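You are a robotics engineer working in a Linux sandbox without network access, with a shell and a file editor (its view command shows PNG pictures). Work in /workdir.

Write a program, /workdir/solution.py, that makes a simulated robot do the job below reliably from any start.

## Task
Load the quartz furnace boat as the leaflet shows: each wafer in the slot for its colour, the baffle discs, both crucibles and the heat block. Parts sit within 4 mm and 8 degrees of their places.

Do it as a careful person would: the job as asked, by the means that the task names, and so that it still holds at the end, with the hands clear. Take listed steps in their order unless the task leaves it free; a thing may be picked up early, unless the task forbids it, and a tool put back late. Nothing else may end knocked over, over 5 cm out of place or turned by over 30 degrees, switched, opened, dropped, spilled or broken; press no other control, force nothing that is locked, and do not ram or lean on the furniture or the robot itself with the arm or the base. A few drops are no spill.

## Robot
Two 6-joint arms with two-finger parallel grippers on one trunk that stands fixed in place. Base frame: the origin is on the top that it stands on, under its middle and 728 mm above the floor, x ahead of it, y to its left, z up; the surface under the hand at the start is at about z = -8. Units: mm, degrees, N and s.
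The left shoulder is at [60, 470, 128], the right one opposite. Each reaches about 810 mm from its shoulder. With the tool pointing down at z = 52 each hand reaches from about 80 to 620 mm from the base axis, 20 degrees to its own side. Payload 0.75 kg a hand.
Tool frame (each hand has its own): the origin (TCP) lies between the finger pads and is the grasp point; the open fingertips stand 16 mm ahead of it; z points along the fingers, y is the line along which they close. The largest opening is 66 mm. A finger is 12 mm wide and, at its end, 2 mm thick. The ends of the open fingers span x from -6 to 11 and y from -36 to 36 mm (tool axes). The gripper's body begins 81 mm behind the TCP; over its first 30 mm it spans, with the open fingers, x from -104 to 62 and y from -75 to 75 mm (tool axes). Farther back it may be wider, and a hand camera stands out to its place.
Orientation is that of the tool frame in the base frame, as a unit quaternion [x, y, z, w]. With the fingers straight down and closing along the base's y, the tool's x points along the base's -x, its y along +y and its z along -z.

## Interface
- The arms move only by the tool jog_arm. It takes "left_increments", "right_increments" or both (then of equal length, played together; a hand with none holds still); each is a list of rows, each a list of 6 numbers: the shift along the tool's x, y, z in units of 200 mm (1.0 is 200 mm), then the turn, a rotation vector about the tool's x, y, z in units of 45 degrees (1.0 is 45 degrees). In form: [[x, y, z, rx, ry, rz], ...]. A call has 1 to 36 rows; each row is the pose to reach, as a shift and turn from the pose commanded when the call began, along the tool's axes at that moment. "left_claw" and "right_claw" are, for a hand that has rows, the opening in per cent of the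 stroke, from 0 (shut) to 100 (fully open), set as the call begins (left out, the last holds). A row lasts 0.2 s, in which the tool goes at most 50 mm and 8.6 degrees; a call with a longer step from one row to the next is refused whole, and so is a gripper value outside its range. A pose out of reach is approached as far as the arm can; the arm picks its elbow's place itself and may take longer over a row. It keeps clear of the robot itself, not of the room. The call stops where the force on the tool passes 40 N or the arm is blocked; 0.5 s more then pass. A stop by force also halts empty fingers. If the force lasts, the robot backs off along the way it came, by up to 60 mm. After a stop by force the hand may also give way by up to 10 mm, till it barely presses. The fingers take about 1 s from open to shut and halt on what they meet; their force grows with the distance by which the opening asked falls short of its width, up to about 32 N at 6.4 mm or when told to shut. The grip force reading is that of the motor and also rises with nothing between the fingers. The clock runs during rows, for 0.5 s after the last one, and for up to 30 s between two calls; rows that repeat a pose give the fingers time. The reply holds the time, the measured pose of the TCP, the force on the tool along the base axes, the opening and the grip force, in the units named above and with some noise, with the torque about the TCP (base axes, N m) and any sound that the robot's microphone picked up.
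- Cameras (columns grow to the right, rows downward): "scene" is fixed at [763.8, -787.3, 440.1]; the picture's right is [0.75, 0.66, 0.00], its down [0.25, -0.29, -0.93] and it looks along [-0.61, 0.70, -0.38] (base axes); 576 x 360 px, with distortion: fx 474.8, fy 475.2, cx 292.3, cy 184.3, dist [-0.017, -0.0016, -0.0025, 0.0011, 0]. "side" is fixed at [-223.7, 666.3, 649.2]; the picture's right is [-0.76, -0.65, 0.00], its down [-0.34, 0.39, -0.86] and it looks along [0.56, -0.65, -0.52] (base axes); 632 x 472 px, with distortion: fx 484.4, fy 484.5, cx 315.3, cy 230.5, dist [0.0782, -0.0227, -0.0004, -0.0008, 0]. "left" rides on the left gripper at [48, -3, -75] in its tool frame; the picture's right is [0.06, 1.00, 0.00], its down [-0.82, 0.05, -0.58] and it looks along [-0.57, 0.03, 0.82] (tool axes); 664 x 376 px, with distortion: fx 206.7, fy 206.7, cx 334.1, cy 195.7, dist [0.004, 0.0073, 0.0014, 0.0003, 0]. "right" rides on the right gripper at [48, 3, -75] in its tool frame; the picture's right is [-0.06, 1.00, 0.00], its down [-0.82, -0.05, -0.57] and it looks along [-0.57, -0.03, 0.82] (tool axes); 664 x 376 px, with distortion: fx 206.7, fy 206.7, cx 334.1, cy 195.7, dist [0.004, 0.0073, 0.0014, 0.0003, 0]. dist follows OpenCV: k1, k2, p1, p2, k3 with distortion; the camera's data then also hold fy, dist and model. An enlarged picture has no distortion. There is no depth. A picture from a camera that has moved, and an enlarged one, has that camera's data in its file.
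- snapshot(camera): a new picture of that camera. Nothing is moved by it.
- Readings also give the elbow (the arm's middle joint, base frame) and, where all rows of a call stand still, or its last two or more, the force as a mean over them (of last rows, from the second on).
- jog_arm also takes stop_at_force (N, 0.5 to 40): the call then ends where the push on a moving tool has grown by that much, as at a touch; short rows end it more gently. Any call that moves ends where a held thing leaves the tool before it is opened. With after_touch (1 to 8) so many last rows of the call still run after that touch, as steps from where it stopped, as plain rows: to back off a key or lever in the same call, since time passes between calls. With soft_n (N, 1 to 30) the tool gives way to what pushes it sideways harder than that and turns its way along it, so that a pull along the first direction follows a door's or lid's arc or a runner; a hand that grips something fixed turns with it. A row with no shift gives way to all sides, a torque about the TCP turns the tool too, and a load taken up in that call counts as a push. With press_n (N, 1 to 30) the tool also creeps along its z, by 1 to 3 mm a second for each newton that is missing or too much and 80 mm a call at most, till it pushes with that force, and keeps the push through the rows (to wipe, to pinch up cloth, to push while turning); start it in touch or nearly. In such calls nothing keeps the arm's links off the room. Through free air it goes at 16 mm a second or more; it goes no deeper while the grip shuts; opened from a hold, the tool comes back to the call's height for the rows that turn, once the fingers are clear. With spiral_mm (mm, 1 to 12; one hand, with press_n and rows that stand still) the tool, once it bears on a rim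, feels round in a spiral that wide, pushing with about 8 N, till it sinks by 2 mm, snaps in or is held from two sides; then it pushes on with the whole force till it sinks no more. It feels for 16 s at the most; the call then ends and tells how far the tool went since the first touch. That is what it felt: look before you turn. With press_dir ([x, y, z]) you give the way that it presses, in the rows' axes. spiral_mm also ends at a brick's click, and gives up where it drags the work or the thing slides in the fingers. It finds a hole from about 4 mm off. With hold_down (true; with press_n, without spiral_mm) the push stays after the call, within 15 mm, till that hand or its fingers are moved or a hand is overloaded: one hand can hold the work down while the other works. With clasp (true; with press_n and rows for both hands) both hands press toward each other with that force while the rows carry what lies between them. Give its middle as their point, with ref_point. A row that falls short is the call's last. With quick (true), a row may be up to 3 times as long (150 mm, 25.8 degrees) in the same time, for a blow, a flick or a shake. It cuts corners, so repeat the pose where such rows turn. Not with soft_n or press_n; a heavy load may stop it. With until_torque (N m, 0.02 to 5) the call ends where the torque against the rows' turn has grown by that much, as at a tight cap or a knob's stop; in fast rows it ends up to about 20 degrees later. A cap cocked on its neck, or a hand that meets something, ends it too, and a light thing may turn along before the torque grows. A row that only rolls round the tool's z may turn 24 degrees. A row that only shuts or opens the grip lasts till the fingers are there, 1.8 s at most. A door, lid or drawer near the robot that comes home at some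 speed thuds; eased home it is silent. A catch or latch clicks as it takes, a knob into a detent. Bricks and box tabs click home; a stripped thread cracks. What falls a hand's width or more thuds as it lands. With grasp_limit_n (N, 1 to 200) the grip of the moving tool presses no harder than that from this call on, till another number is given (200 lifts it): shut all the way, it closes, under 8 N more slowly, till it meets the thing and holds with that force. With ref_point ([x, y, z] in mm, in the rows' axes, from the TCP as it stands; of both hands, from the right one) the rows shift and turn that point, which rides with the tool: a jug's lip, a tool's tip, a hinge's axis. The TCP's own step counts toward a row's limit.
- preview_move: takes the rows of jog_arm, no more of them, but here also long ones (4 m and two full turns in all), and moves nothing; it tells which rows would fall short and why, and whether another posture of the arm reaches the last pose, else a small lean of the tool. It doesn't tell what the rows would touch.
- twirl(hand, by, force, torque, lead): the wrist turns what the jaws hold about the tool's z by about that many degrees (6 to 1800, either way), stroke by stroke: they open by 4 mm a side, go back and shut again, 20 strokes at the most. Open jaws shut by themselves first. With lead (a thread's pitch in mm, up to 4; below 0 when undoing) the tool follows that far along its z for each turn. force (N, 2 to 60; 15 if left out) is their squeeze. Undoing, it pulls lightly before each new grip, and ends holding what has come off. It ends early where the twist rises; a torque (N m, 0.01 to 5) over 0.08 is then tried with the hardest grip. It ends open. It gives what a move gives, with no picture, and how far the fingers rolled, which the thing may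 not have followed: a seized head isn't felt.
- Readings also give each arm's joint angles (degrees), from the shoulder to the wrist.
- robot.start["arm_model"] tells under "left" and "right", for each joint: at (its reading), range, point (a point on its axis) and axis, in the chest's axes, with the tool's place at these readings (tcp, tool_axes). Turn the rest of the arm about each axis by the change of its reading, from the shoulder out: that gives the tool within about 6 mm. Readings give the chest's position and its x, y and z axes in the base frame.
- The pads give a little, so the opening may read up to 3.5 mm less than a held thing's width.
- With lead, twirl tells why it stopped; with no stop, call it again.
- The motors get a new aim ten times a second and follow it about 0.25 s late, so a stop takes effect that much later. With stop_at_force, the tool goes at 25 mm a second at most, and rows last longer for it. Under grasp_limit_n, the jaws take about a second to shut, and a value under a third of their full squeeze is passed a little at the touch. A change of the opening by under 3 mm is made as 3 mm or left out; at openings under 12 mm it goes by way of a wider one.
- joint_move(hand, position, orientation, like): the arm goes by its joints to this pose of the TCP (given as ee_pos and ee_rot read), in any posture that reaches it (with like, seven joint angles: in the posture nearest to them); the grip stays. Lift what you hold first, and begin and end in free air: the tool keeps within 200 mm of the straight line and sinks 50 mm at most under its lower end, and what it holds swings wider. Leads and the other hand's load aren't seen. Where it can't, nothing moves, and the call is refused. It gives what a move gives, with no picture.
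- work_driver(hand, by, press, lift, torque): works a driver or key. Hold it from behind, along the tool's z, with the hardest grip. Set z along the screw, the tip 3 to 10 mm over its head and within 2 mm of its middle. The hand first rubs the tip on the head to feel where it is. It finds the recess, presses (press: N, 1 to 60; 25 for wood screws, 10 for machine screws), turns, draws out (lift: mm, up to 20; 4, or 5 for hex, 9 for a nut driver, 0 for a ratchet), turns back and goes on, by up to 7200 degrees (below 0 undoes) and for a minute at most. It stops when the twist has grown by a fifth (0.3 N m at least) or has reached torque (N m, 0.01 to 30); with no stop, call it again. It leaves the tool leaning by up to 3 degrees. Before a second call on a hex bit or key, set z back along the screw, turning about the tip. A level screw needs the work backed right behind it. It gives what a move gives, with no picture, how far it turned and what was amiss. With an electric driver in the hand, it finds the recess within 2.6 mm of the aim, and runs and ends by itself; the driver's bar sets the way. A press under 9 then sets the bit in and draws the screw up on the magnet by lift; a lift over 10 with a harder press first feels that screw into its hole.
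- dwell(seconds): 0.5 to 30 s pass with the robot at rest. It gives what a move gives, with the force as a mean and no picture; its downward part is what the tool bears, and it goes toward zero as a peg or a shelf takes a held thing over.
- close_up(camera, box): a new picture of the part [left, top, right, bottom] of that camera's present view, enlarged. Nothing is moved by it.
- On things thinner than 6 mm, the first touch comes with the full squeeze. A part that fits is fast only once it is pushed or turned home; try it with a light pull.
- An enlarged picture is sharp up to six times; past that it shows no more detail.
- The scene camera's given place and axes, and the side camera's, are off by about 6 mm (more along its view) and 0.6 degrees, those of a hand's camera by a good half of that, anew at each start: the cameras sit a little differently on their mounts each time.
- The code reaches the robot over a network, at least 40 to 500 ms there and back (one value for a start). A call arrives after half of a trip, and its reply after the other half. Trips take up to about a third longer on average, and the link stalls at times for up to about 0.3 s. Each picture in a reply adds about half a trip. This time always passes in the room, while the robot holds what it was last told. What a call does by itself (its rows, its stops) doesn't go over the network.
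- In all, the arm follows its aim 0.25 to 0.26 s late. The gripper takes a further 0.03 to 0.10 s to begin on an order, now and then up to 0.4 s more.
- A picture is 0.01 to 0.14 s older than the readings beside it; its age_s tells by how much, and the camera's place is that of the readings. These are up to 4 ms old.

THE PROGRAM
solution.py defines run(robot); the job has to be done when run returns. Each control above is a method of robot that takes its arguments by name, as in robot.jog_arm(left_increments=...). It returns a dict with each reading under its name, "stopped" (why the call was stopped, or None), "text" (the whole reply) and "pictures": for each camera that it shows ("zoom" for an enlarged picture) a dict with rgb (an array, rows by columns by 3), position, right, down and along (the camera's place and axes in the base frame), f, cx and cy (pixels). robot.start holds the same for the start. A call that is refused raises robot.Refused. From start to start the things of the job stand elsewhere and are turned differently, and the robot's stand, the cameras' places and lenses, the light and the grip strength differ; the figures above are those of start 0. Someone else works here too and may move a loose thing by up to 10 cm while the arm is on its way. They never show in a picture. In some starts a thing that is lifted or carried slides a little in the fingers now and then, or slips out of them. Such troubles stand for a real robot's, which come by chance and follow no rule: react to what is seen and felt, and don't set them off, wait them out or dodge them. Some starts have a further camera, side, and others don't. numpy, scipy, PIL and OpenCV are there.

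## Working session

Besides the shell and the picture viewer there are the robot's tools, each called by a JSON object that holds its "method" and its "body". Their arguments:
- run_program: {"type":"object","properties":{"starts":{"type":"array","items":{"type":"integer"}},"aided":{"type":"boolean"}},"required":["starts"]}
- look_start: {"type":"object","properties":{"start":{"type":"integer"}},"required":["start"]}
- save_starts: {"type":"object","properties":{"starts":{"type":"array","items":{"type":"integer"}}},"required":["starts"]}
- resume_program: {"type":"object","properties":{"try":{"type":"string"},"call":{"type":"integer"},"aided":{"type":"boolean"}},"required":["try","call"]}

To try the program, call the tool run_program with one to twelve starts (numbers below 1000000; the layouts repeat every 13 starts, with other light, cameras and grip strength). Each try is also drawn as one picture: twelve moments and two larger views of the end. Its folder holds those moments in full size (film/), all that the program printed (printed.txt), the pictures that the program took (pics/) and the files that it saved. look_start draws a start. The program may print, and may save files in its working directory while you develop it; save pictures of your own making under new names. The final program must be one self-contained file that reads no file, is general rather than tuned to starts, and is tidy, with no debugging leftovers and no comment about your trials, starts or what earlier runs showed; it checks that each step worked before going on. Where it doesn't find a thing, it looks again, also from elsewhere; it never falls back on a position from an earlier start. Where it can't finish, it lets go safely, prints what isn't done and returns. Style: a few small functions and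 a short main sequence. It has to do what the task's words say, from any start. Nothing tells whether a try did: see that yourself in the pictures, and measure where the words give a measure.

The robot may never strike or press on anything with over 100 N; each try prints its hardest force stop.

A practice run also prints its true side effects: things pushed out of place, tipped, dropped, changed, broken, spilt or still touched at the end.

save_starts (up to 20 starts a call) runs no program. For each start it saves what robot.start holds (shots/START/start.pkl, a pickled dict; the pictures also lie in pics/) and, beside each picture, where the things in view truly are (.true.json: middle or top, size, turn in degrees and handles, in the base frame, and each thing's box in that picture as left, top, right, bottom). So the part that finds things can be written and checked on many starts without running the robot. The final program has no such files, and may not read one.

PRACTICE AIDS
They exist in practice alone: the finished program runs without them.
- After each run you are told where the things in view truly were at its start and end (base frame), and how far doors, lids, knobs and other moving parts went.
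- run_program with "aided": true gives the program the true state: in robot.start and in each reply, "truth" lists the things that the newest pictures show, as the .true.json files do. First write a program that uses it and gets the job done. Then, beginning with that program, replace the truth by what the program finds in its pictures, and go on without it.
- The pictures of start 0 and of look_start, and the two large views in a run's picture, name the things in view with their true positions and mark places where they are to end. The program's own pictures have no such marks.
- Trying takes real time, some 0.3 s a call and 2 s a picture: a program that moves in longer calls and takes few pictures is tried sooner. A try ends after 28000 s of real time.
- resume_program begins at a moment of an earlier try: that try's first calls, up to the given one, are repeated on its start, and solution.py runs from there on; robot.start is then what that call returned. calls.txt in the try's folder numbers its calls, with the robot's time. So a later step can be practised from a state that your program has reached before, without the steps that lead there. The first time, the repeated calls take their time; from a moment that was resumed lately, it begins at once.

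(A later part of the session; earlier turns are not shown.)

```bash
cd /workdir && cat src/c_parts.py src/d_arm.py
```

```text
# ---------------------------------------------------------------- the parts

def circle(count):
    angles = np.linspace(0, 2 * np.pi, count, endpoint=False)
    return np.c_[np.cos(angles), 0 * angles, np.sin(angles)]


# How far a part may be from a guess at its pose: mm along and degrees about its x, y and z.
ON_BENCH = np.array([30, 30, 1, 0.5, 0.5, 60])
IN_FINGERS = np.array([10, 1, 10, 1, 15, 2])
IN_SLOT = np.array([0.4, 0.5, 0.5, 1, 0.1, 0.4])
IN_CRADLE = np.array([5, 5, 4, 1.5, 0.1, 6])
IN_POCKET = np.array([5, 5, 4, 8, 8, 8])


@dataclass(eq=False)
class Part:
    """A part, gripped across its width, its y. Where it is in the way it counts as a cylinder round that axis.

    The fingers come with an opening wider than it by spare, and stop above its middle by hold.
    It sinks into its seat by depth, if the hand is aimed to within play (mm and degrees).
    """
    name: str
    seat: np.ndarray = None
    at: np.ndarray = None
    in_hand: np.ndarray = None
    hue: tuple = None
    saturation: float = None
    grasps_tried: tuple = ()

    def distance(self, points):
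        local = moved(inv(self.at), points)
        outside = np.c_[norm(local[:, ::2], axis=1) - self.radius, abs(local[:, 1]) - self.width / 2]
        return norm(outside.clip(0), axis=1)

    def grasp(self, at, flip, tilt):
        """The hand's pose on the part, if the part has the pose at."""
        yaw = np.degrees(np.arctan2(-at[0, 1], at[1, 1]))
        return raised(hand_pose(at[:3, 3], yaw + flip, tilt), self.hold + 5 * abs(np.sin(np.radians(tilt))))

    def placing(self, place, planned):
        """The hand's pose, near the planned one, that brings the part as it is held to the place."""
        return pose(place[:3, 3] - moved(planned, self.in_hand[:3, 3])) @ planned

    def is_seated(self):
        if self.at is None or self.seat is None:
            return False
        miss = inv(self.seat) @ self.at
        return norm(miss[:3, 3]) < 3.8 and abs(miss[1, 1]) > np.cos(np.radians(7))


class Disc(Part):
    radius, width, hold, spare, depth = DISC_R, 1.0, 7.0, 13.0, 19.0
    in_seat, play = IN_SLOT, np.array([1.5, 0.7, 2.5, 1, 2, 1])

    def rim(self, eye):
        """The edges of its outline as seen from eye."""
        outward, eye = circle(150), moved(inv(self.at), eye)
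        places = outward * self.radius
        places[:, 1] = np.sign(eye[1]) * np.sign(self.radius - outward @ eye) * self.width / 2
        return moved_edges(self.at, np.c_[places, np.cross(outward, (0, 1, 0)), np.zeros((len(places), 4))])


class Baffle(Disc):
    width = 3.0


class Block(Part):
    radius, width, hold, spare, depth, height = 23.5, 30.0, 4.0, 16.0, 12.0, 23.5
    in_seat, play = IN_CRADLE, np.array([1.5, 0.8, 2.5, 1.2, 3, 1.2])

    def patch(self, eye):
        """Points round its coloured patch as seen from eye, in its own frame."""
        return np.vstack([(self.radius - 0.4) * circle(48) + (0, side * (self.width / 2 - 0.15), 0) for side in (-1, 1)])


class Crucible(Part):
    radius, width, hold, spare, depth, height = 24.6, 26.0, 1.0, 16.0, 6.0, 11.0
    in_seat, play = IN_POCKET, np.array([0.9, 0.9, 2.5, 2, 2.5, 1.5])

    def patch(self, eye):
        """The corners of the powder that shows past the rim from eye, in its own frame."""
        half, depth = np.array([18.6, 9.6]), 2.8
        rim = half * [(1, 1), (1, -1), (-1, 1), (-1, -1)]
        shown = np.clip(rim + (rim - eye[:2]) * depth / max(eye[2] - self.height, 10), -half, half)
        return np.c_[shown, np.full(4, self.height - depth)]

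    def placing(self, place, planned):
        return nearest([place @ pose(rotation=turn("z", flip)) @ inv(self.in_hand) for flip in (0, 180)], planned)

    def is_seated(self):
        return super().is_seated() and abs(self.at[2, 0]) < np.sin(np.radians(3.2))


def blobs(view, part):
    """The outlines of the patches in the view that have the part's colour, drawn where it fades most steeply."""
    smooth = np.float32(np.minimum(cv2.GaussianBlur(view.rgb, (0, 0), 0.8) / view.white, 255 / view.white.max()))
    hue, saturation, _ = cv2.split(cv2.cvtColor(smooth, cv2.COLOR_RGB2HSV))
    overexposed = view.rgb[..., 0] > 247
    coloured = (hue > part.hue[0]) & (hue < part.hue[1] + 20 * overexposed) & (view.fingers == 0)
    outlines = []
    for least in part.saturation * np.arange(0.3, 0.9, 0.08):
        mask = cv2.morphologyEx(np.uint8(coloured & (saturation > least)), cv2.MORPH_OPEN, np.ones((3, 3)))
        outlines += [outline[:, 0] for outline in cv2.findContours(mask, cv2.RETR_LIST, cv2.CHAIN_APPROX_NONE)[0]
                     if -cv2.contourArea(outline, True) > max(30, 0.8 * cv2.contourArea(cv2.convexHull(outline)))]
    steepness, boxes = norm(np.gradient(saturation), axis=0), []
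    for outline in sorted(outlines, key=lambda outline: -sample(steepness, outline).mean()):
        box = np.r_[outline.min(0), outline.max(0)]
        if all(abs(box - other).max() > 0.15 * np.ptp(outline, axis=0).max() for other in boxes):
            boxes.append(box)
            yield np.float64(outline)


def fit_patch(view, part, outline, guess, freedom):
    """The misfit (mm) and the pose near the guess at which the part's patch best fills the outline."""
    ways = circle(24)[:, ::2].T
    reach = (outline @ ways).max(0) + 1
    scale = moved(inv(view.camera), guess[:3, 3])[2] / view.focal

    def misses(step):
        at = guess @ nudge(step * freedom)
        pixels = view.pixels(moved(at, part.patch(moved(inv(at), view.eye))))
        return np.r_[((pixels @ ways).max(0) - reach) * scale, 0.8 * step]

    best = least_squares(misses, np.zeros(6), method="lm", xtol=1e-3, ftol=1e-3)
    return np.sqrt(np.mean(best.fun ** 2)), guess @ nudge(best.x * freedom)


def fit_near(view, part, guess, freedom):
    """The part's pose if it shows at about the guess, else None."""
    pixels = view.pixels(moved(guess, part.patch(moved(inv(guess), view.eye))))
    fits = [fit_patch(view, part, outline, guess, freedom) for outline in blobs(view, part)
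            if norm(outline.mean(0) - pixels.mean(0)) < np.ptp(pixels, axis=0).max()]
    misfit, at = min(fits, key=lambda fit: fit[0], default=(np.inf, None))
    return at if misfit < 1.5 else None


def sightings(view, part):
    """The misfit and pose of each patch that could be the part standing on the bench."""
    for outline in blobs(view, part):
        shape = view.on_level(outline, 20.0)
        x, y, _ = (shape.min(0) + shape.max(0)) / 2
        if 25 < np.ptp(shape, axis=0).max() < 130 and abs(x) < 370 and abs(y) < 540 and on_bench(pose((x, y, 0))):
            fits = [fit_patch(view, part, outline, pose((x, y, part.height), turn("z", yaw)), ON_BENCH)
                    for yaw in range(0, 180, 45)]
            misfit, at = min(fits, key=lambda fit: fit[0])
            if misfit < 3:
                yield misfit, at


def on_mark(number):
    return MARKS[number] + 3 * circle(12)[:, [0, 2, 1]]


def tint(colour):
    return colour / colour.mean()


# ---------------------------------------------------------------- where things truly are

class Estimate:
    """A Kalman filter over the boat's place (x, y, z, yaw) and the errors in each arm's readings.

    An arm's errors are a nudge of the hand (6), an offset of each joint (6) and the sag of shoulder and elbow.
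    """
    ERRORS = {"left": slice(4, 18), "right": slice(18, 32)}
    PLAY = np.array([0.12, 0.12, 0.12, 0.25, 0.25, 0.4])

    def __init__(self):
        arm = [2.5, 2.5, 2.5, 0.6, 0.6, 0.6] + [2.0, 1.2, 1.5, 3.0, 2.5, 2.5] + [0.5, 0.5]
        self.state = np.zeros(32)
        self.covariance = np.diag(np.square([30.0, 30.0, 10.0, 5.0] + arm + arm))

    def boat(self, state=None):
        """The boat's frame in the base frame."""
        state = self.state if state is None else state
        return pose(state[:3], turn("z", state[3]))

    def hand(self, side, q, state=None):
        """The hand's true pose when its joints read q."""
        errors = (self.state if state is None else state)[self.ERRORS[side]]
        sag = np.r_[0, errors[12:], 0, 0, 0] * leverage(q)
        return inv(self.boat(state)) @ tool_from_joints(side, q + errors[6:12] + sag) @ FINGERTIP @ nudge(errors[:6])

    def joints(self, side, hand):
        """The joint readings at which the hand has this pose."""
        tool = self.boat() @ hand
        for _ in range(2):
            q = joints_from_tool(side, tool @ inv(FINGERTIP))
            tool = tool_from_joints(side, q) @ FINGERTIP @ inv(self.hand(side, q)) @ hand
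        return joints_from_tool(side, tool @ inv(FINGERTIP))

    def predict(self, side, q, mount):
        """The camera's pose, its slopes by the state, and its covariance."""
        camera = self.hand(side, q) @ mount
        slopes = np.array([step_between(camera, self.hand(side, q + step[32:], self.state + step[:32]) @ mount)
                           for step in 0.01 * np.eye(38)]).T / 0.01
        slopes, play = slopes[:, :32], slopes[:, 32:] * self.PLAY
        noise = play @ play.T + np.diag([0.25] * 3 + [0.02] * 3)
        return camera, slopes, slopes @ self.covariance @ slopes.T + noise

    def update(self, prediction, seen, left):
        camera, slopes, spread = prediction
        gain = self.covariance @ slopes.T @ inv(spread)
        self.state = self.state + gain @ step_between(camera, seen)
        self.covariance = self.covariance - gain @ (spread - left) @ gain.T


# ---------------------------------------------------------------- an arm

WIDE, NEAR = [0, 0, 664, 376], [133, 0, 535, 228]
EASY_JOINTS = np.array([(-120, -18, 42, -140, 25, -165), (120, 62, 150, 140, 118, 165)])
MAST = np.array([(0, 0, 10, 60), (0, 0, 45, 55), (0, 0, 95, 35)] + [((110 - z) / 3, 0, z, 22) for z in range(130, 400, 20)])
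PARKED = {"left": hand_pose((300, 470, 220)), "right": hand_pose((320, -450, 220))}
CARRY_Z = 120.0
STAND_OFF = pose((0, 0, -30))


def hand_points(opening):
    """Points on the fingers, the gripper's rail, its camera, its camera's housing and the wrist."""
    fingers = [(x, side * (opening / 2 + 1.5 + 0.45 * min(up, 60)), -up) for up in range(0, 90, 6)
               for x in (-5 - 0.365 * up, 0, 5 + 0.2 * up) for side in (-1, 1)]
    blocks = [(-25, 25, 75, -126, -96), (30, 62, 18, -110, -84), (-120, -30, 28, -160, -96), (-35, 35, 35, -215, -126)]
    return np.vstack([fingers] + [np.mgrid[x0:x1:4j, -y:y:5j, z0:z1:3j].reshape(3, -1).T for x0, x1, y, z0, z1 in blocks])


def at_carry_height(hand):
    return raised(hand, max(CARRY_Z - hand[2, 3], 0))


class Arm:
    def __init__(self, robot, side, estimate, parts):
        self.robot, self.side, self.estimate, self.parts = robot, side, estimate, parts
        self.take_reading(robot.start)
        self.commanded = self.q
        self.given_mount = inv(tool_from_joints(side, self.q)) @ camera_pose(robot.start["pictures"][side])
        self.mount = inv(FINGERTIP) @ self.given_mount
        self.correction = np.eye(4)
        self.white = np.ones(3)
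        self.in_step = self.knows_boat = self.parked = False
        self.held = self.empty_squeeze = None

    def take_reading(self, reply):
        rotation = Rotation.from_quat(reply[self.side + "_ee_rot"]).as_matrix()
        self.q = joints_from_tool(self.side, pose(reply[self.side + "_ee_pos"], rotation))
        self.opening, self.squeeze = reply[self.side + "_opening"], reply[self.side + "_gripper_force"]
        self.posture = reply[self.side + "_joint angles"]

    @property
    def hand(self):
        return self.estimate.hand(self.side, self.q) @ self.correction

    def strain(self, hand, opening, part=None):
        """How ill a pose suits the arm, in which it handles the part: about 100 where it cannot be taken."""
        q = self.estimate.joints(self.side, hand)
        beyond = np.maximum(EASY_JOINTS[0] - q, q - EASY_JOINTS[1]).clip(0)
        points = moved(hand, hand_points(opening))
        gaps = [fixed_distance(points),
                (norm(moved(self.estimate.boat(), points)[:, None] - MAST[:, :3], axis=2) - MAST[:, 3]).min(1),
                points[:, 2], *(other.distance(points) for other in self.parts_but(part))]
        from_tips = norm(points - hand[:3, 3], axis=1)
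        crowding = (1 - np.min(gaps, 0) / (6 + 0.12 * from_tips)).clip(0).max()
        toward_leaflets = (points[:, 0] - 0.58 * points[:, 2] - 140).clip(0).max()
        stooping = (70 - points[from_tips > 95, 2]).clip(0).max()
        return beyond @ (2 + 0.3 * beyond) + 100 * crowding ** 2 + 0.4 * toward_leaflets + 0.5 * stooping

    def parts_but(self, one):
        return [part for part in self.parts if part.at is not None and part is not one]

    def from_base(self, hand):
        return inv(self.estimate.boat()) @ hand

    def send(self, command, control, **order):
        """Give an order that is to end at the joint command."""
        try:
            reply = control(**order)
        except self.robot.Refused as refusal:
            raise Trouble(f"the {self.side} arm refuses a move: {refusal}") from refusal
        self.take_reading(reply)
        if reply["stopped"] or "out of reach" in reply["text"] or abs(self.q - command).max() > 8:
            self.commanded, self.in_step = self.q, False
            raise Trouble(f"the {self.side} arm {reply['stopped'] or 'falls short'}")
        self.commanded = command

    def get_in_step(self):
        """Move by the joints to where the arm is, so as to know exactly which pose is commanded."""
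        tool = tool_from_joints(self.side, self.q)
        self.send(self.q, self.robot.joint_move, hand=self.side, position=tool[:3, 3].tolist(), like=self.posture,
                  orientation=Rotation.from_matrix(tool[:3, :3]).as_quat().tolist())
        self.in_step = True

    def rows(self, commands):
        start = tool_from_joints(self.side, self.commanded)
        steps = [step_between(start, tool_from_joints(self.side, q)) for q in commands]
        return {self.side + "_increments": (steps / np.repeat([200, 45], 3)).tolist()}

    def jog(self, commands, opening=None):
        """Play joint commands, one row each."""
        claw = {} if opening is None else {self.side + "_claw": float(np.clip(100 * opening / STROKE, 0, 100))}
        self.send(commands[-1], self.robot.jog_arm, **self.rows(commands), **claw)

    def follow(self, path):
        """Lead the joints along the path, commanding each ahead by what its friction holds it back."""
        commands, lag = [self.commanded], self.q - self.commanded
        for last, q in itertools.pairwise((self.q, *path)):
            low = np.array([-0.12, 0.9 * leverage(q)[1] - 0.4, -0.1, -0.15, -0.2, -0.2])
            high = np.array([0.12, 2.85 * leverage(q)[1] + 0.05, 0.8, 0.15, 0.2, 0.2])
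            slack = np.maximum(np.maximum(low - lag, lag - high) - 0.05 * abs(q - last), 0)
            lag = np.clip(lag - 8 * (q - last), low - slack, high + slack)
            step = step_between(tool_from_joints(self.side, commands[-1]), tool_from_joints(self.side, q - lag))
            commands += list(np.linspace(commands[-1], q - lag, int(max(norm(step[:3]) / 45, norm(step[3:]) / 8)) + 2)[1:])
        commands.append(commands[-1])
        for first in range(1, len(commands), 36):
            self.jog(commands[first:first + 36])

    def angles(self, hand):
        """A pose's yaw, pitch and roll, the yaw counted within half a turn of the arm's own heading."""
        angles = Rotation.from_matrix(hand[:3, :3] @ DOWN).as_euler("ZYX", degrees=True)
        x, y, _ = hand[:3, 3] - moved(inv(self.estimate.boat()), SHOULDER[self.side])
        heading = np.degrees(np.arctan2(y, x))
        return np.r_[heading + (angles[0] - heading + 180) % 360 - 180, angles[1:]]

    def line(self, a, b, pace):
        """The joints along a straight, eased line, bent outward where the upper arm would lean far back."""
        start, change = self.angles(a), self.angles(b) - self.angles(a)
        shares = np.linspace(0, 1, int(1.5 * max(norm(b[:3, 3] - a[:3, 3]) / pace, norm(change) / 5)) + 2)
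        hands = [pose(a[:3, 3] + share * (b - a)[:3, 3], turn("ZYX", start + share * change) @ DOWN)
                 for share in shares ** 2 * (3 - 2 * shares)]
        path = np.array([self.estimate.joints(self.side, hand @ inv(self.correction)) for hand in hands])
        too_far = (min(EASY_JOINTS[0, 1], path[0, 1], path[-1, 1]) - path[:, 1]).clip(0)
        return (path + np.outer(too_far, (0, 1, -1, 0, 0, 0)))[1:]

    def go(self, *goals, pace=25.0):
        """Move through the goals, at no more than pace mm a row."""
        self.follow(np.vstack([self.line(a, b, pace) for a, b in itertools.pairwise((self.hand, *goals))]))

    def travel(self, goal):
        """Go to the goal: up, across and down, unless it lies straight ahead or behind."""
        if not self.in_step:
            self.go(at_carry_height(self.hand))
            self.get_in_step()
        if norm(np.delete(step_between(self.hand, goal), 2)) < 20:
            self.go(goal)
        else:
            self.go(at_carry_height(self.hand), at_carry_height(goal), goal)

    def reaches(self, goal):
        """Whether the robot, by its own preview, can travel to the goal with the fingers as they are."""
        across = self.line(at_carry_height(self.hand), at_carry_height(goal), 25)
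        down = self.line(at_carry_height(goal), goal, 50)
        return "fall short" not in self.robot.preview_move(**self.rows([*across[::4], *down]))["text"]

    def is_at(self, goal, play):
        return norm(step_between(self.hand, goal) / play) < 1

    def settle(self, goal, play):
        """Make up for what the last move fell short, unless something holds the hand back."""
        for attempt in range(4):
            if self.is_at(goal, play):
                return
            if attempt and norm((self.hand - goal)[:3, 3]) > 12:
                raise Trouble(f"something is in the {self.side} hand's way")
            self.go(goal, pace=6)

    def grip(self, opening):
        self.jog([self.commanded] * (1 if opening else 4), opening)

    def shut(self):
        """Shut the fingers, and do so once more if they take hold only weakly."""
        opening = self.opening
        self.grip(0)
        if self.squeeze < self.empty_squeeze + 3.5:
            self.grip(opening)
            self.grip(0)

    def feels(self, part):
        """Whether the shut fingers stand as wide as the part, and press harder than they do when empty."""
        return abs(self.opening + 1.1 - part.width) < 0.8 + 0.08 * part.width and self.squeeze > self.empty_squeeze + 1.4

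    def let_go(self):
        self.held = None
        self.grip(self.opening + 8)
        self.go(self.hand @ STAND_OFF, pace=8)

    def park(self):
        if not self.parked:
            self.travel(self.from_base(PARKED[self.side]))
        self.parked = True

    def view(self, box=NEAR):
        picture = self.robot.close_up(camera=self.side, box=box)["pictures"]["zoom"]
        self.q = joints_from_tool(self.side, camera_pose(picture) @ inv(self.given_mount))
        if self.held:
            self.held.at = self.hand @ self.held.in_hand
        view = View(np.float32(picture["rgb"]), picture["f"], np.array([picture["cx"], picture["cy"]]),
                    self.hand @ self.mount, self.white, np.zeros(picture["rgb"].shape[:2], np.float32))
        self.cover(view)
        return view

    def cover(self, view):
        for side in (-1, 1):
            outline = finger_outline(self.opening, side)
            outline = np.vstack([outline, outline[[0, -1]] * 2 - outline[[1, -2]]])
            cv2.fillConvexPoly(view.fingers, cv2.convexHull(np.int32(view.pixels(outline, self.mount))), 1)

    def calibrate(self):
        """Learn how the camera sits on the hand from the fingers' outline, and how they feel when empty."""
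        spread = np.diag([4, 4, 6.5, 0.35, 0.35, 0.35]) ** 2
        for opening in (STROKE, 14.0):
            self.grip(opening)
            view = self.view([190, 90, 478, 253])
            view.camera = self.mount
            spread, fit = match_edges(view, lambda v: (e := finger_edges(self.opening))[v.inside(v.pixels(e[:, :3]))], spread)
            if fit < 0.6:
                return False
            self.mount, spread = view.camera, spread + np.diag([0.01] * 3 + [0.0] * 3)
        self.grip(0)
        self.empty_squeeze = self.squeeze
        return True

    def unhidden(self, view, points, owner=None):
        """Which points show in the view, past the fingers, the fixed solids and the parts."""
        pixels = view.pixels(points)
        shown = view.inside(pixels) & (sample(cv2.dilate(view.fingers, np.ones((7, 7))), pixels) == 0)
        shown[shown] = in_sight(points[shown], view.eye, self.parts_but(owner))
        return shown

    def edges_in(self, view):
        edges = EDGES[((view.eye - EDGES[:, :3]) * EDGES[:, 7:]).sum(1) <= 0]
        return edges[self.unhidden(view, edges[:, :3])]

    def correct(self, view, prediction=None, spread=None):
        """Correct the view and the hand's pose by the boat and racks in it; tell whether they were seen."""
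        prediction = prediction or self.estimate.predict(self.side, self.q, self.mount)
        trial = replace(view)
        left, fit = match_edges(trial, self.edges_in, prediction[2] if spread is None else spread)
        if fit < 0.6:
            return False
        view.camera = trial.camera
        self.estimate.update(prediction, view.camera, left)
        self.correction = inv(self.estimate.hand(self.side, self.q)) @ view.camera @ inv(self.mount)
        return True

    def look(self, box=NEAR):
        view = self.view(box)
        self.correct(view)
        return view

    def locate(self, boxes=(NEAR, WIDE)):
        """A view in which the hand's pose has been checked; the hand rises till there is one."""
        for _ in range(3):
            for box in boxes:
                view = self.view(box)
                if self.correct(view):
                    return view
            self.go(raised(self.hand, 25), pace=8)
        raise Trouble(f"the {self.side} camera does not show the boat or a rack where expected")

    def aim(self, goal_from, play):
        """Bring the hand, as its camera sees it, to the pose goal_from(view)."""
        for _ in range(5):
            goal = goal_from(self.locate())
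            if self.is_at(goal, play):
                return
            self.settle(goal, 0.85 * play)

    def find_boat(self, first):
        """Locate the hand by the row of colour marks, wherever it lies in the picture; tell whether it was seen."""
        view = self.view(WIDE)
        marks = find_marks(view)
        if marks is None:
            return False
        pixels = view.pixels(np.c_[marks, MARKS[:, 2]])
        if first:
            marks = moved(self.estimate.boat(), np.c_[marks, MARKS[:, 2]])
            x, y, _ = marks[-1] - marks[0]
            yaw = np.degrees(np.arctan2(-x, y))
            self.estimate.state[[0, 1, 3]] = *(marks.mean(0) - turn("z", yaw) @ MARKS.mean(0))[:2], yaw
        prediction = view.camera, _, spread = self.estimate.predict(self.side, self.q, self.mount)
        spread = adjust_camera(view, np.repeat(MARKS, 2, 0), np.repeat(pixels, 2, 0),
                               np.tile(np.eye(2), (len(MARKS), 1)), view.camera, spread, 50)
        self.knows_boat = self.correct(view, prediction, spread)
        if self.knows_boat:
            self.white = view.colour(np.vstack([on_mark(1), on_mark(8)])) / DUMMY_MARK
        return self.knows_boat


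def camera_pose(picture):
    axes = np.c_[picture["right"], picture["down"], picture["along"]]
    return pose(picture["position"], Rotation.from_matrix(axes).as_matrix())
```

```bash
cd /workdir && cat src/e_job.py; cat dev/build.sh; cat dev/hooks.py
```

```text
# ---------------------------------------------------------------- looking round

BOAT_LOOKOUTS = {"left": [(-40, 150, 180), (-10, 110, 200), (-70, 130, 160)],
                 "right": [(270, -140, 180), (230, -100, 210), (320, -180, 210), (280, -50, 230), (370, -130, 210)]}
RACK_LOOKOUTS = [hand_pose((105, -305, 125), 90), hand_pose((-135, 270, 125), 90, 35)]
BENCH_LOOKOUTS = [hand_pose((x, y, 250), 0, tilt) for x, y, tilt in
                  [(220, -230, -12), (330, -250, 0), (390, -250, 20), (380, -60, 20), (320, -80, 0), (200, -30, -14)]]
GRASPS = list(itertools.product((0, 180), range(-40, 66, 5)))


def boat_slot(slot):
    return pose((0, SLOT_Y[slot], BOAT_SEAT_Z))


def discs_in_rack(x, y):
    """A rack's discs; only its middle slot is cut for a thick one."""
    slots = {along: pose((x + along, y, RACK_SEAT_Z), turn("z", 90)) for along in RACK_X}
    return [Disc("wafer", at=at) if along else Baffle("baffle disc", at=at) for along, at in slots.items()]


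def loose_parts():
    oxide, sulfur = (pose((0, y, 23.0), turn("z", 90)) for y in POCKET_Y)
    return [Crucible("oxide crucible", oxide, hue=(95, 160), saturation=0.43),
            Crucible("sulfur crucible", sulfur, hue=(44, 70), saturation=0.72),
            Block("heat block", pose((0, CRADLE_Y, 36.3)), hue=(20, 48), saturation=0.32)]


def call_on(arms, side):
    """Make way for the arm of that side, and have it find the boat if it has not yet."""
    arm, other = arms[side], arms["left" if side == "right" else "right"]
    other.park()
    arm.parked = False
    if arm.knows_boat:
        return arm
    for place in BOAT_LOOKOUTS[side]:
        arm.travel(hand_pose(place) if other.knows_boat else arm.from_base(hand_pose(place)))
        if arm.calibrate() and arm.find_boat(first=not other.knows_boat):
            return arm
    raise Trouble(f"the {side} camera does not find the boat")


def read_colours(arm, racks):
    """Give each disc the slot whose mark has its colour; return the discs in the leaflet's order."""
    view = arm.look(WIDE)
    marks = np.array([tint(view.colour(on_mark(slot))) for slot in range(1, 9)])
    faces = {}
    for lookout, rack in zip(RACK_LOOKOUTS, racks):
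        arm.travel(lookout)
        view = arm.locate([WIDE])
        for disc in rack:
            if not isinstance(disc, Baffle):
                points = moved(disc.at, np.vstack([radius * circle(30) for radius in (6, 11, 15, 18, 21)]))
                faces[disc] = tint(view.colour(points[arm.unhidden(view, points, disc)]))
    matches = linear_sum_assignment(norm(np.array(list(faces.values()))[:, None] - marks, axis=2) ** 2)[1]
    baffles = [disc for rack in racks for disc in rack if disc not in faces]
    steps = [(0 if np.ptp(marks[match]) > 0.25 else 1, match + 1, disc) for disc, match in zip(faces, matches)]
    steps = sorted(steps + [(2, slot, disc) for disc, slot in zip(baffles, (0, 9))])
    for kind, slot, disc in steps:
        disc.name = f"{('coated wafer', 'dummy wafer', 'baffle disc')[kind]} of slot {slot + 1}"
        disc.seat = boat_slot(slot)
    return [disc for _, _, disc in steps]


def search_bench(arm, parts):
    """Look over the bench and put each part where most views agree that it is, or None."""
    seen = {part: [] for part in parts}
    arm.grip(STROKE)
    for lookout in BENCH_LOOKOUTS:
        arm.travel(arm.from_base(lookout))
        view = arm.look(WIDE)
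        for part in parts:
            seen[part] += sightings(view, part)
    for part, found in seen.items():
        support = [sum(1 / (1 + misfit ** 2) for misfit, other in found if norm((other - at)[:3, 3]) < 25) for _, at in found]
        part.at = found[np.argmax(support - 0.01 * np.array([misfit for misfit, _ in found]))][1] if found else None


def sight_on_bench(arm, part):
    """Find a loose part anew below the hand."""
    for box in (NEAR, WIDE):
        found = [fit for fit in sightings(arm.look(box), part) if fit[0] < 1.6]
        if found:
            part.at = min(found, key=lambda fit: fit[0])[1]
            return
    part.at = None
    raise Trouble("it is no longer where it was seen")


def fit_rim(arm, view, disc):
    """The disc's pose if its outline shows about where it is thought to be, else None."""
    def rim_in(trial):
        edges = disc.rim(trial.eye)
        return edges[arm.unhidden(view, edges[:, :3], disc)]

    cameras = [disc.at @ nudge(step) @ inv(disc.at) @ view.camera for step in np.diag(disc.in_seat)]
    slopes = np.array([step_between(view.camera, camera) for camera in cameras])
    trial = replace(view)
    _, fit = match_edges(trial, rim_in, slopes.T @ slopes)
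    return view.camera @ inv(trial.camera) @ disc.at if fit > 0.5 else None


def shows_at(arm, part, place):
    """Whether the part shows at the place in the boat or a rack, from one of two lookouts; notes its pose."""
    aside = 70 if arm.side == "left" else -70
    for offset in [(0, aside, -75), (0, -aside, -75)] if isinstance(part, Disc) else [(0, 0, -30), (0, 0, -50)]:
        part.at = None
        hands = [(part.grasp(place, flip, tilt) @ pose(offset), tilt) for flip, tilt in GRASPS]
        costs = [arm.strain(hand, arm.opening, part) + abs(tilt) + 0.2 * turn_between(arm.hand, hand) for hand, tilt in hands]
        arm.travel(hands[np.argmin(costs)][0])
        part.at = place
        view = arm.look()
        part.at = fit_rim(arm, view, part) if isinstance(part, Disc) else fit_near(view, part, place, part.in_seat)
        say('SEATED', part.name, part.at is not None and (step_between(place, part.at), part.is_seated()))
        if part.at is not None:
            return True
    return False


def find(arm, part):
    """Look for a part that is lost from sight: in its seat, then in the free slots or on the bench."""
    if part.in_hand is not None and shows_at(arm, part, part.seat):
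        return
    if isinstance(part, Disc):
        slots = [disc.at for rack in RACKS for disc in discs_in_rack(*rack)] + [boat_slot(slot) for slot in range(10)]
        free = [slot for slot in slots if all(norm((other.at - slot)[:3, 3]) > 10 for other in arm.parts_but(part))]
        any(shows_at(arm, part, slot) for slot in free)
    else:
        search_bench(arm, [part])
    if part.at is None:
        raise Trouble("it is nowhere to be seen")


# ---------------------------------------------------------------- moving a part

# Ways to fit a grasp into a tight place: the share of the spare opening, a lean (degrees) and a rise (mm).
EASINGS = [(1.0, 0, 0), (0.5, 0, 0), (0.5, 3, 0), (0.5, -3, 0), (0.5, 4, 4), (0.5, -4, 4)]


def grasp_options(arm, part):
    """Each way for the arm to move the part: its cost, the arm's side, and its poses on the part there and in its seat."""
    def rated(at, opening, tilt_cost):
        for flip, tilt in GRASPS:
            hand = part.grasp(at, flip, tilt)
            passed = hand, at_carry_height(hand), at_carry_height(hand @ STAND_OFF)
            yield max(arm.strain(each, opening, part) for each in passed) + tilt_cost * abs(tilt), flip, tilt, hand

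    gives = sorted(rated(part.seat, part.width + 7, 1.4))
    for cost, _, tilt, take in rated(part.at, part.width + part.spare, 0.4):
        cost += 0.03 * turn_between(arm.hand, take) + 15 * sum(turn_between(take, old) < 8 for old in part.grasps_tried)
        yield next((cost + seat_cost, arm.side, take, give) for seat_cost, seat_flip, seat_tilt, give in gives
                   if (seat_tilt == tilt if isinstance(part, Crucible) else seat_flip == 0))


def plan(arms, part):
    """Ready the arm that moves the part with least strain; give it and its two poses on the part."""
    options = sorted((option for arm in arms.values() for option in grasp_options(arm, part)), key=lambda option: option[0])
    for (share, lean, rise), (cost, side, take, give) in itertools.product(EASINGS, options):
        if cost < options[0][0] + 25:
            arm, opening = call_on(arms, side), part.width + share * part.spare
            if abs(arm.opening - opening) > 3:
                arm.grip(opening)
            take = raised(part.at @ pose(rotation=turn("x", lean)) @ inv(part.at) @ take, rise)
            if arm.reaches(raised(take, -3)):
                say('easing', share, lean, rise, cost - options[0][0])
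                part.grasps_tried += (take,)
                return arm, take, give
    raise Trouble("no hand reaches it")


def approach(arms, part):
    """Bring a hand over the part, following it if it has been moved; give the arm and its two poses on the part."""
    for _ in range(4):
        arm, take, give = plan(arms, part)
        if not on_bench(part.at):
            arm.travel(take @ STAND_OFF)
            arm.aim(lambda view: take @ STAND_OFF, 1.6 * part.play)
            return arm, take, give
        for height in (50, 0):
            arm.travel(raised(take @ STAND_OFF, height))
            on_part, last = inv(part.at) @ take, take
            sight_on_bench(arm, part)
            take = nearest([part.at @ pose(rotation=turn("z", flip)) @ on_part for flip in (0, 180)], last)
            if norm(step_between(last, take)) > 18:
                break
        else:
            arm.settle(take @ STAND_OFF, 1.6 * part.play)
            return arm, take, give
    raise Trouble("it does not stay in one place")


def pick_up(arm, part, take):
    arm.go(take, pace=8)
    arm.look()
    arm.settle(take, 1.4 * part.play)
    arm.shut()
    say('opening', arm.opening, 'miss', step_between(take, arm.hand))
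    arm.held, part.in_hand = part, inv(take) @ part.at
    part.in_hand[[0, 2], 3] = (inv(arm.hand) @ part.at)[[0, 2], 3]
    check_hold(arm)
    arm.go(raised(take, 30), pace=8)
    check_hold(arm)


def check_hold(arm, view=None):
    """Feel that the part is still in the fingers, and see in the view how it sits there now."""
    part = arm.held
    if not arm.feels(part):
        part.at = None
        arm.let_go()
        raise Trouble("it is not in the fingers")
    part.at = arm.hand @ part.in_hand
    if view and not isinstance(part, Disc) and (seen := fit_near(view, part, part.at, IN_FINGERS)) is not None:
        part.at, part.in_hand = seen, inv(arm.hand) @ seen


def set_down(arm, part, give):
    """Lower the part into its seat, easing it to and fro if it stays high, and let go once it is down."""
    def over_seat(view, height=1.3 * part.depth + 6):
        check_hold(arm, view)
        return raised(part.placing(part.seat, give), height)

    arm.travel(at_carry_height(give))
    for _ in range(3):
        arm.go(over_seat(arm.locate()))
        arm.aim(over_seat, part.play)
        arm.go(raised(part.placing(part.seat, give), -0.5), pace=5)
        goal = over_seat(arm.locate(), -0.5)
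        say('down', part.name, (part.at - part.seat)[:3, 3], 'in_hand', part.in_hand[:3, 3])
        if 2.5 < (part.at - part.seat)[2, 3] < 9:
            arm.go(*(pose(shift * part.seat[:3, 0]) @ goal for shift in (2.5, -2.5, 0)), pace=2)
            check_hold(arm, arm.locate())
            say('wiggled', (part.at - part.seat)[:3, 3])
        if (part.at - part.seat)[2, 3] < 0.7 * part.depth:
            arm.let_go()
            return
    raise Trouble("it does not sink into its seat")


def put_back(arm, hand):
    check_hold(arm)
    arm.travel(raised(hand, 30))
    arm.look()
    arm.settle(raised(hand, 30), arm.held.play)
    arm.go(hand, pace=5)
    arm.let_go()


def transfer(arms, part):
    """Carry the part to its seat; if that fails with it in hand, put it back where it was."""
    arm, take, give = approach(arms, part)
    origin = part.at
    try:
        pick_up(arm, part, take)
        set_down(arm, part, give)
    finally:
        if arm.held:
            put_back(arm, part.placing(origin, take))
            part.at = origin
    shows_at(arm, part, part.seat)


def load(arms, part):
    """Get the part into its seat, starting afresh from wherever it is when a step fails."""
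    for _ in range(5):
        try:
            if part.at is None:
                find(call_on(arms, "right"), part)
            if not part.is_seated():
                transfer(arms, part)
        except Trouble as trouble:
            print(f"{part.name}: {trouble}")
            say('TROUBLE', part.name, trouble)
        if any(arm.held for arm in arms.values()):
            break
        if part.is_seated():
            return
    raise Trouble(f"the {part.name} cannot be loaded")


def withdraw(arm):
    try:
        arm.park()
    except Trouble as trouble:
        print(trouble)


def run(robot):
    racks, loose, estimate = [discs_in_rack(*rack) for rack in RACKS], loose_parts(), Estimate()
    parts = sum(racks, loose)
    arms = {side: Arm(robot, side, estimate, parts) for side in SHOULDER}
    try:
        arm = call_on(arms, "right")
        order = read_colours(arm, racks) + loose
        search_bench(arm, loose)
        for part in order:
            say('PART', part.name, None if part.at is None else part.at[:3, 3])
            load(arms, part)
        for part in sorted(order, key=lambda part: part.seat[1, 3]):
            shows_at(call_on(arms, "right"), part, part.seat)
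            load(arms, part)
    except Trouble as trouble:
        print(f"Stopped, as {trouble}. Not loaded:", ", ".join(part.name for part in parts if not part.is_seated()))
    for arm in arms.values():
        withdraw(arm)
#!/bin/bash
cd /workdir; cat src/*.py "$@" > solution.py; python3 -m py_compile solution.py

# ---- dev hooks
import pickle, copy, time, traceback
np.set_printoptions(precision=2, suppress=True, linewidth=200)
LOG = []; TRUTH = [None]; OUT = open('dev.txt', 'w'); NOW = [0, 0]
def say(*a): print('[%d %.0fs]' % tuple(NOW), *a, file=OUT, flush=True)
class Spy:
    def __init__(s, r): s.r = r; s.start = r.start; s.Refused = r.Refused; s.truth = r.start.get('truth')
    def __getattr__(s, n):
        def call(**k):
            rep = getattr(s.r, n)(**k); NOW[0] += 1; NOW[1] = rep.get('time_s', NOW[1]); s.last = rep
            s.truth = TRUTH[0] = rep.get('truth', s.truth)
            odd = [l for l in rep['text'].split('\n') if n not in ('close_up', 'preview_move') and not l.startswith(('time_s', 'left_', 'right_', 'chest', 'right joints allow', 'left joints allow', 'stops so', 'hardest press'))]
            if odd or rep.get('stopped'): say('REPLY', odd, rep.get('stopped'))
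            return rep
        return call
_match = match_edges
def match_edges(view, edges_in, spread):
    guess = view.camera; t = time.process_time()
    left, fit = _match(view, edges_in, spread)
    arm = getattr(edges_in, '__self__', None)
    d = step_between(guess, view.camera)
    LOG.append(dict(kind='match', call=NOW[0], png=cv2.imencode('.png', np.uint8(view.rgb))[1], f=view.focal, c=view.centre, white=view.white, guess=guess, spread=spread, camera=view.camera, left=left, fit=fit, edges=np.float32(edges_in(view)),
                    arm=arm and dict(side=arm.side, q=arm.q, mount=arm.mount, opening=arm.opening, white=getattr(arm, 'white', None), held=arm.held and arm.held.name, parts=[(type(p).__name__, dict(vars(p))) for p in arm.parts])))
    dh = step_between(guess @ inv(arm.mount), view.camera @ inv(arm.mount)) if arm else d
    say('match#%d' % (len(LOG) - 1), 'fit %.2f n %d' % (fit, len(LOG[-1]['edges'])), 'innov', dh, 'maha %.1f' % np.sqrt(d @ inv(spread) @ d), 'hand', (view.camera @ inv(arm.mount))[:3, 3] if arm else '', 'cpu %.1f' % (time.process_time() - t))
    return left, fit
def keep(tag, view, arm, **k):
    LOG.append(dict(kind=tag, call=NOW[0], png=cv2.imencode('.png', np.uint8(view.rgb))[1], f=view.focal, c=view.centre, white=view.white, camera=view.camera, fit=0, edges=np.zeros((0, 10)), boat=arm.estimate.boat(),
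        arm=dict(side=arm.side, q=arm.q, mount=arm.mount, opening=arm.opening, white=getattr(arm, 'white', None), held=arm.held and arm.held.name, parts=[(type(p).__name__, dict(vars(p))) for p in arm.parts]), **k))
def peek(robot, est, point, size=110, cams=('scene', 'side')):
    for cam in cams:
        p = robot.start['pictures'].get(cam)
        if p is None: continue
        l = moved(inv(camera_pose(p)) @ est.boat(), point); u = l[:2] / l[2] * p['f'] + [p['cx'], p['cy']]; r = size / 2 / l[2] * p['f']
        try: robot.close_up(camera=cam, box=[int(u[0] - r), int(u[1] - r), int(u[0] + r), int(u[1] + r)])
        except robot.Refused: pass
_plan = plan
def plan(arms, part):
    r = _plan(arms, part); a = r[0]; say('plan', part.name, a.side, a.opening, a.angles(r[1]).round(), a.angles(r[2]).round()); return r
def snap(kind, view, part, **k):
    LOG.append(dict(kind=kind, call=NOW[0], png=cv2.imencode('.png', np.uint8(view.rgb))[1], fingers=cv2.imencode('.png', np.uint8(view.fingers))[1], f=view.focal, c=view.centre, white=view.white, camera=view.camera, fit=0, edges=np.zeros((0, 10)), part=(type(part).__name__, copy.deepcopy(vars(part))), truth=TRUTH[0], **k))
_check_hold = check_hold
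def check_hold(arm, view=None):
    say('squeeze', arm.side, arm.held.width, arm.squeeze, arm.empty_squeeze, '%.2f' % (arm.squeeze / arm.empty_squeeze))
    if view is None: return _check_hold(arm)
    part = arm.held; part.at = arm.hand @ part.in_hand; snap('hold', view, part, hand=arm.hand, opening=arm.opening); b = part.in_hand.copy(); n = len(LOG) - 1
    try: return _check_hold(arm, view)
    finally: say('hold#%d' % n, step_between(b, part.in_hand), 'true-est', true_minus(part))
def true_minus(part):
    T = TRUTH[0]; b = [t for t in T or [] if 'boat' in t['name']]
    if not b or part.at is None: return None
    P = [turn('z', -((b[0]['yaw'] + 45) % 90 - 45)) @ (np.array(t['centre']) - b[0]['centre']) + [0, 0, 23] - part.at[:3, 3] for t in T if 'centre' in t and t['name'].split()[-1] in part.name]
    return min(P, key=norm).round(1) if P else None
_fit_near = fit_near
def fit_near(view, part, guess, freedom):
    if freedom is part.in_seat: snap('seated', view, part)
    return _fit_near(view, part, guess, freedom)
_jog = Arm.jog; JOGS = []
def jog(arm, commands, opening=None):
    e = dict(side=arm.side, call=NOW[0] + 1, q0=arm.q, c0=arm.commanded, commands=np.array(commands), held=arm.held and arm.held.name, t0=NOW[1])
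    try: return _jog(arm, commands, opening)
    finally: JOGS.append(dict(e, q1=arm.q, t1=NOW[1], force=arm.robot.last.get(arm.side + '_ft_force'), posture=arm.posture))
Arm.jog = jog
_go = Arm.go; GOES = []
def go(arm, *goals, **k):
    a = arm.hand; _go(arm, *goals, **k)
    GOES.append(dict(call=NOW[0], side=arm.side, a=a, goal=goals[-1], b=arm.hand, q=arm.q, held=arm.held and arm.held.name, **k))
Arm.go = go
_run = run
def run(robot):
    try: _run(Spy(robot))
    except Exception: say(traceback.format_exc()); print(traceback.format_exc()[-200:])
    finally: pickle.dump(LOG, open('log.pkl', 'wb')); pickle.dump(GOES, open('goes.pkl', 'wb')); pickle.dump(JOGS, open('jogs.pkl', 'wb'))
```

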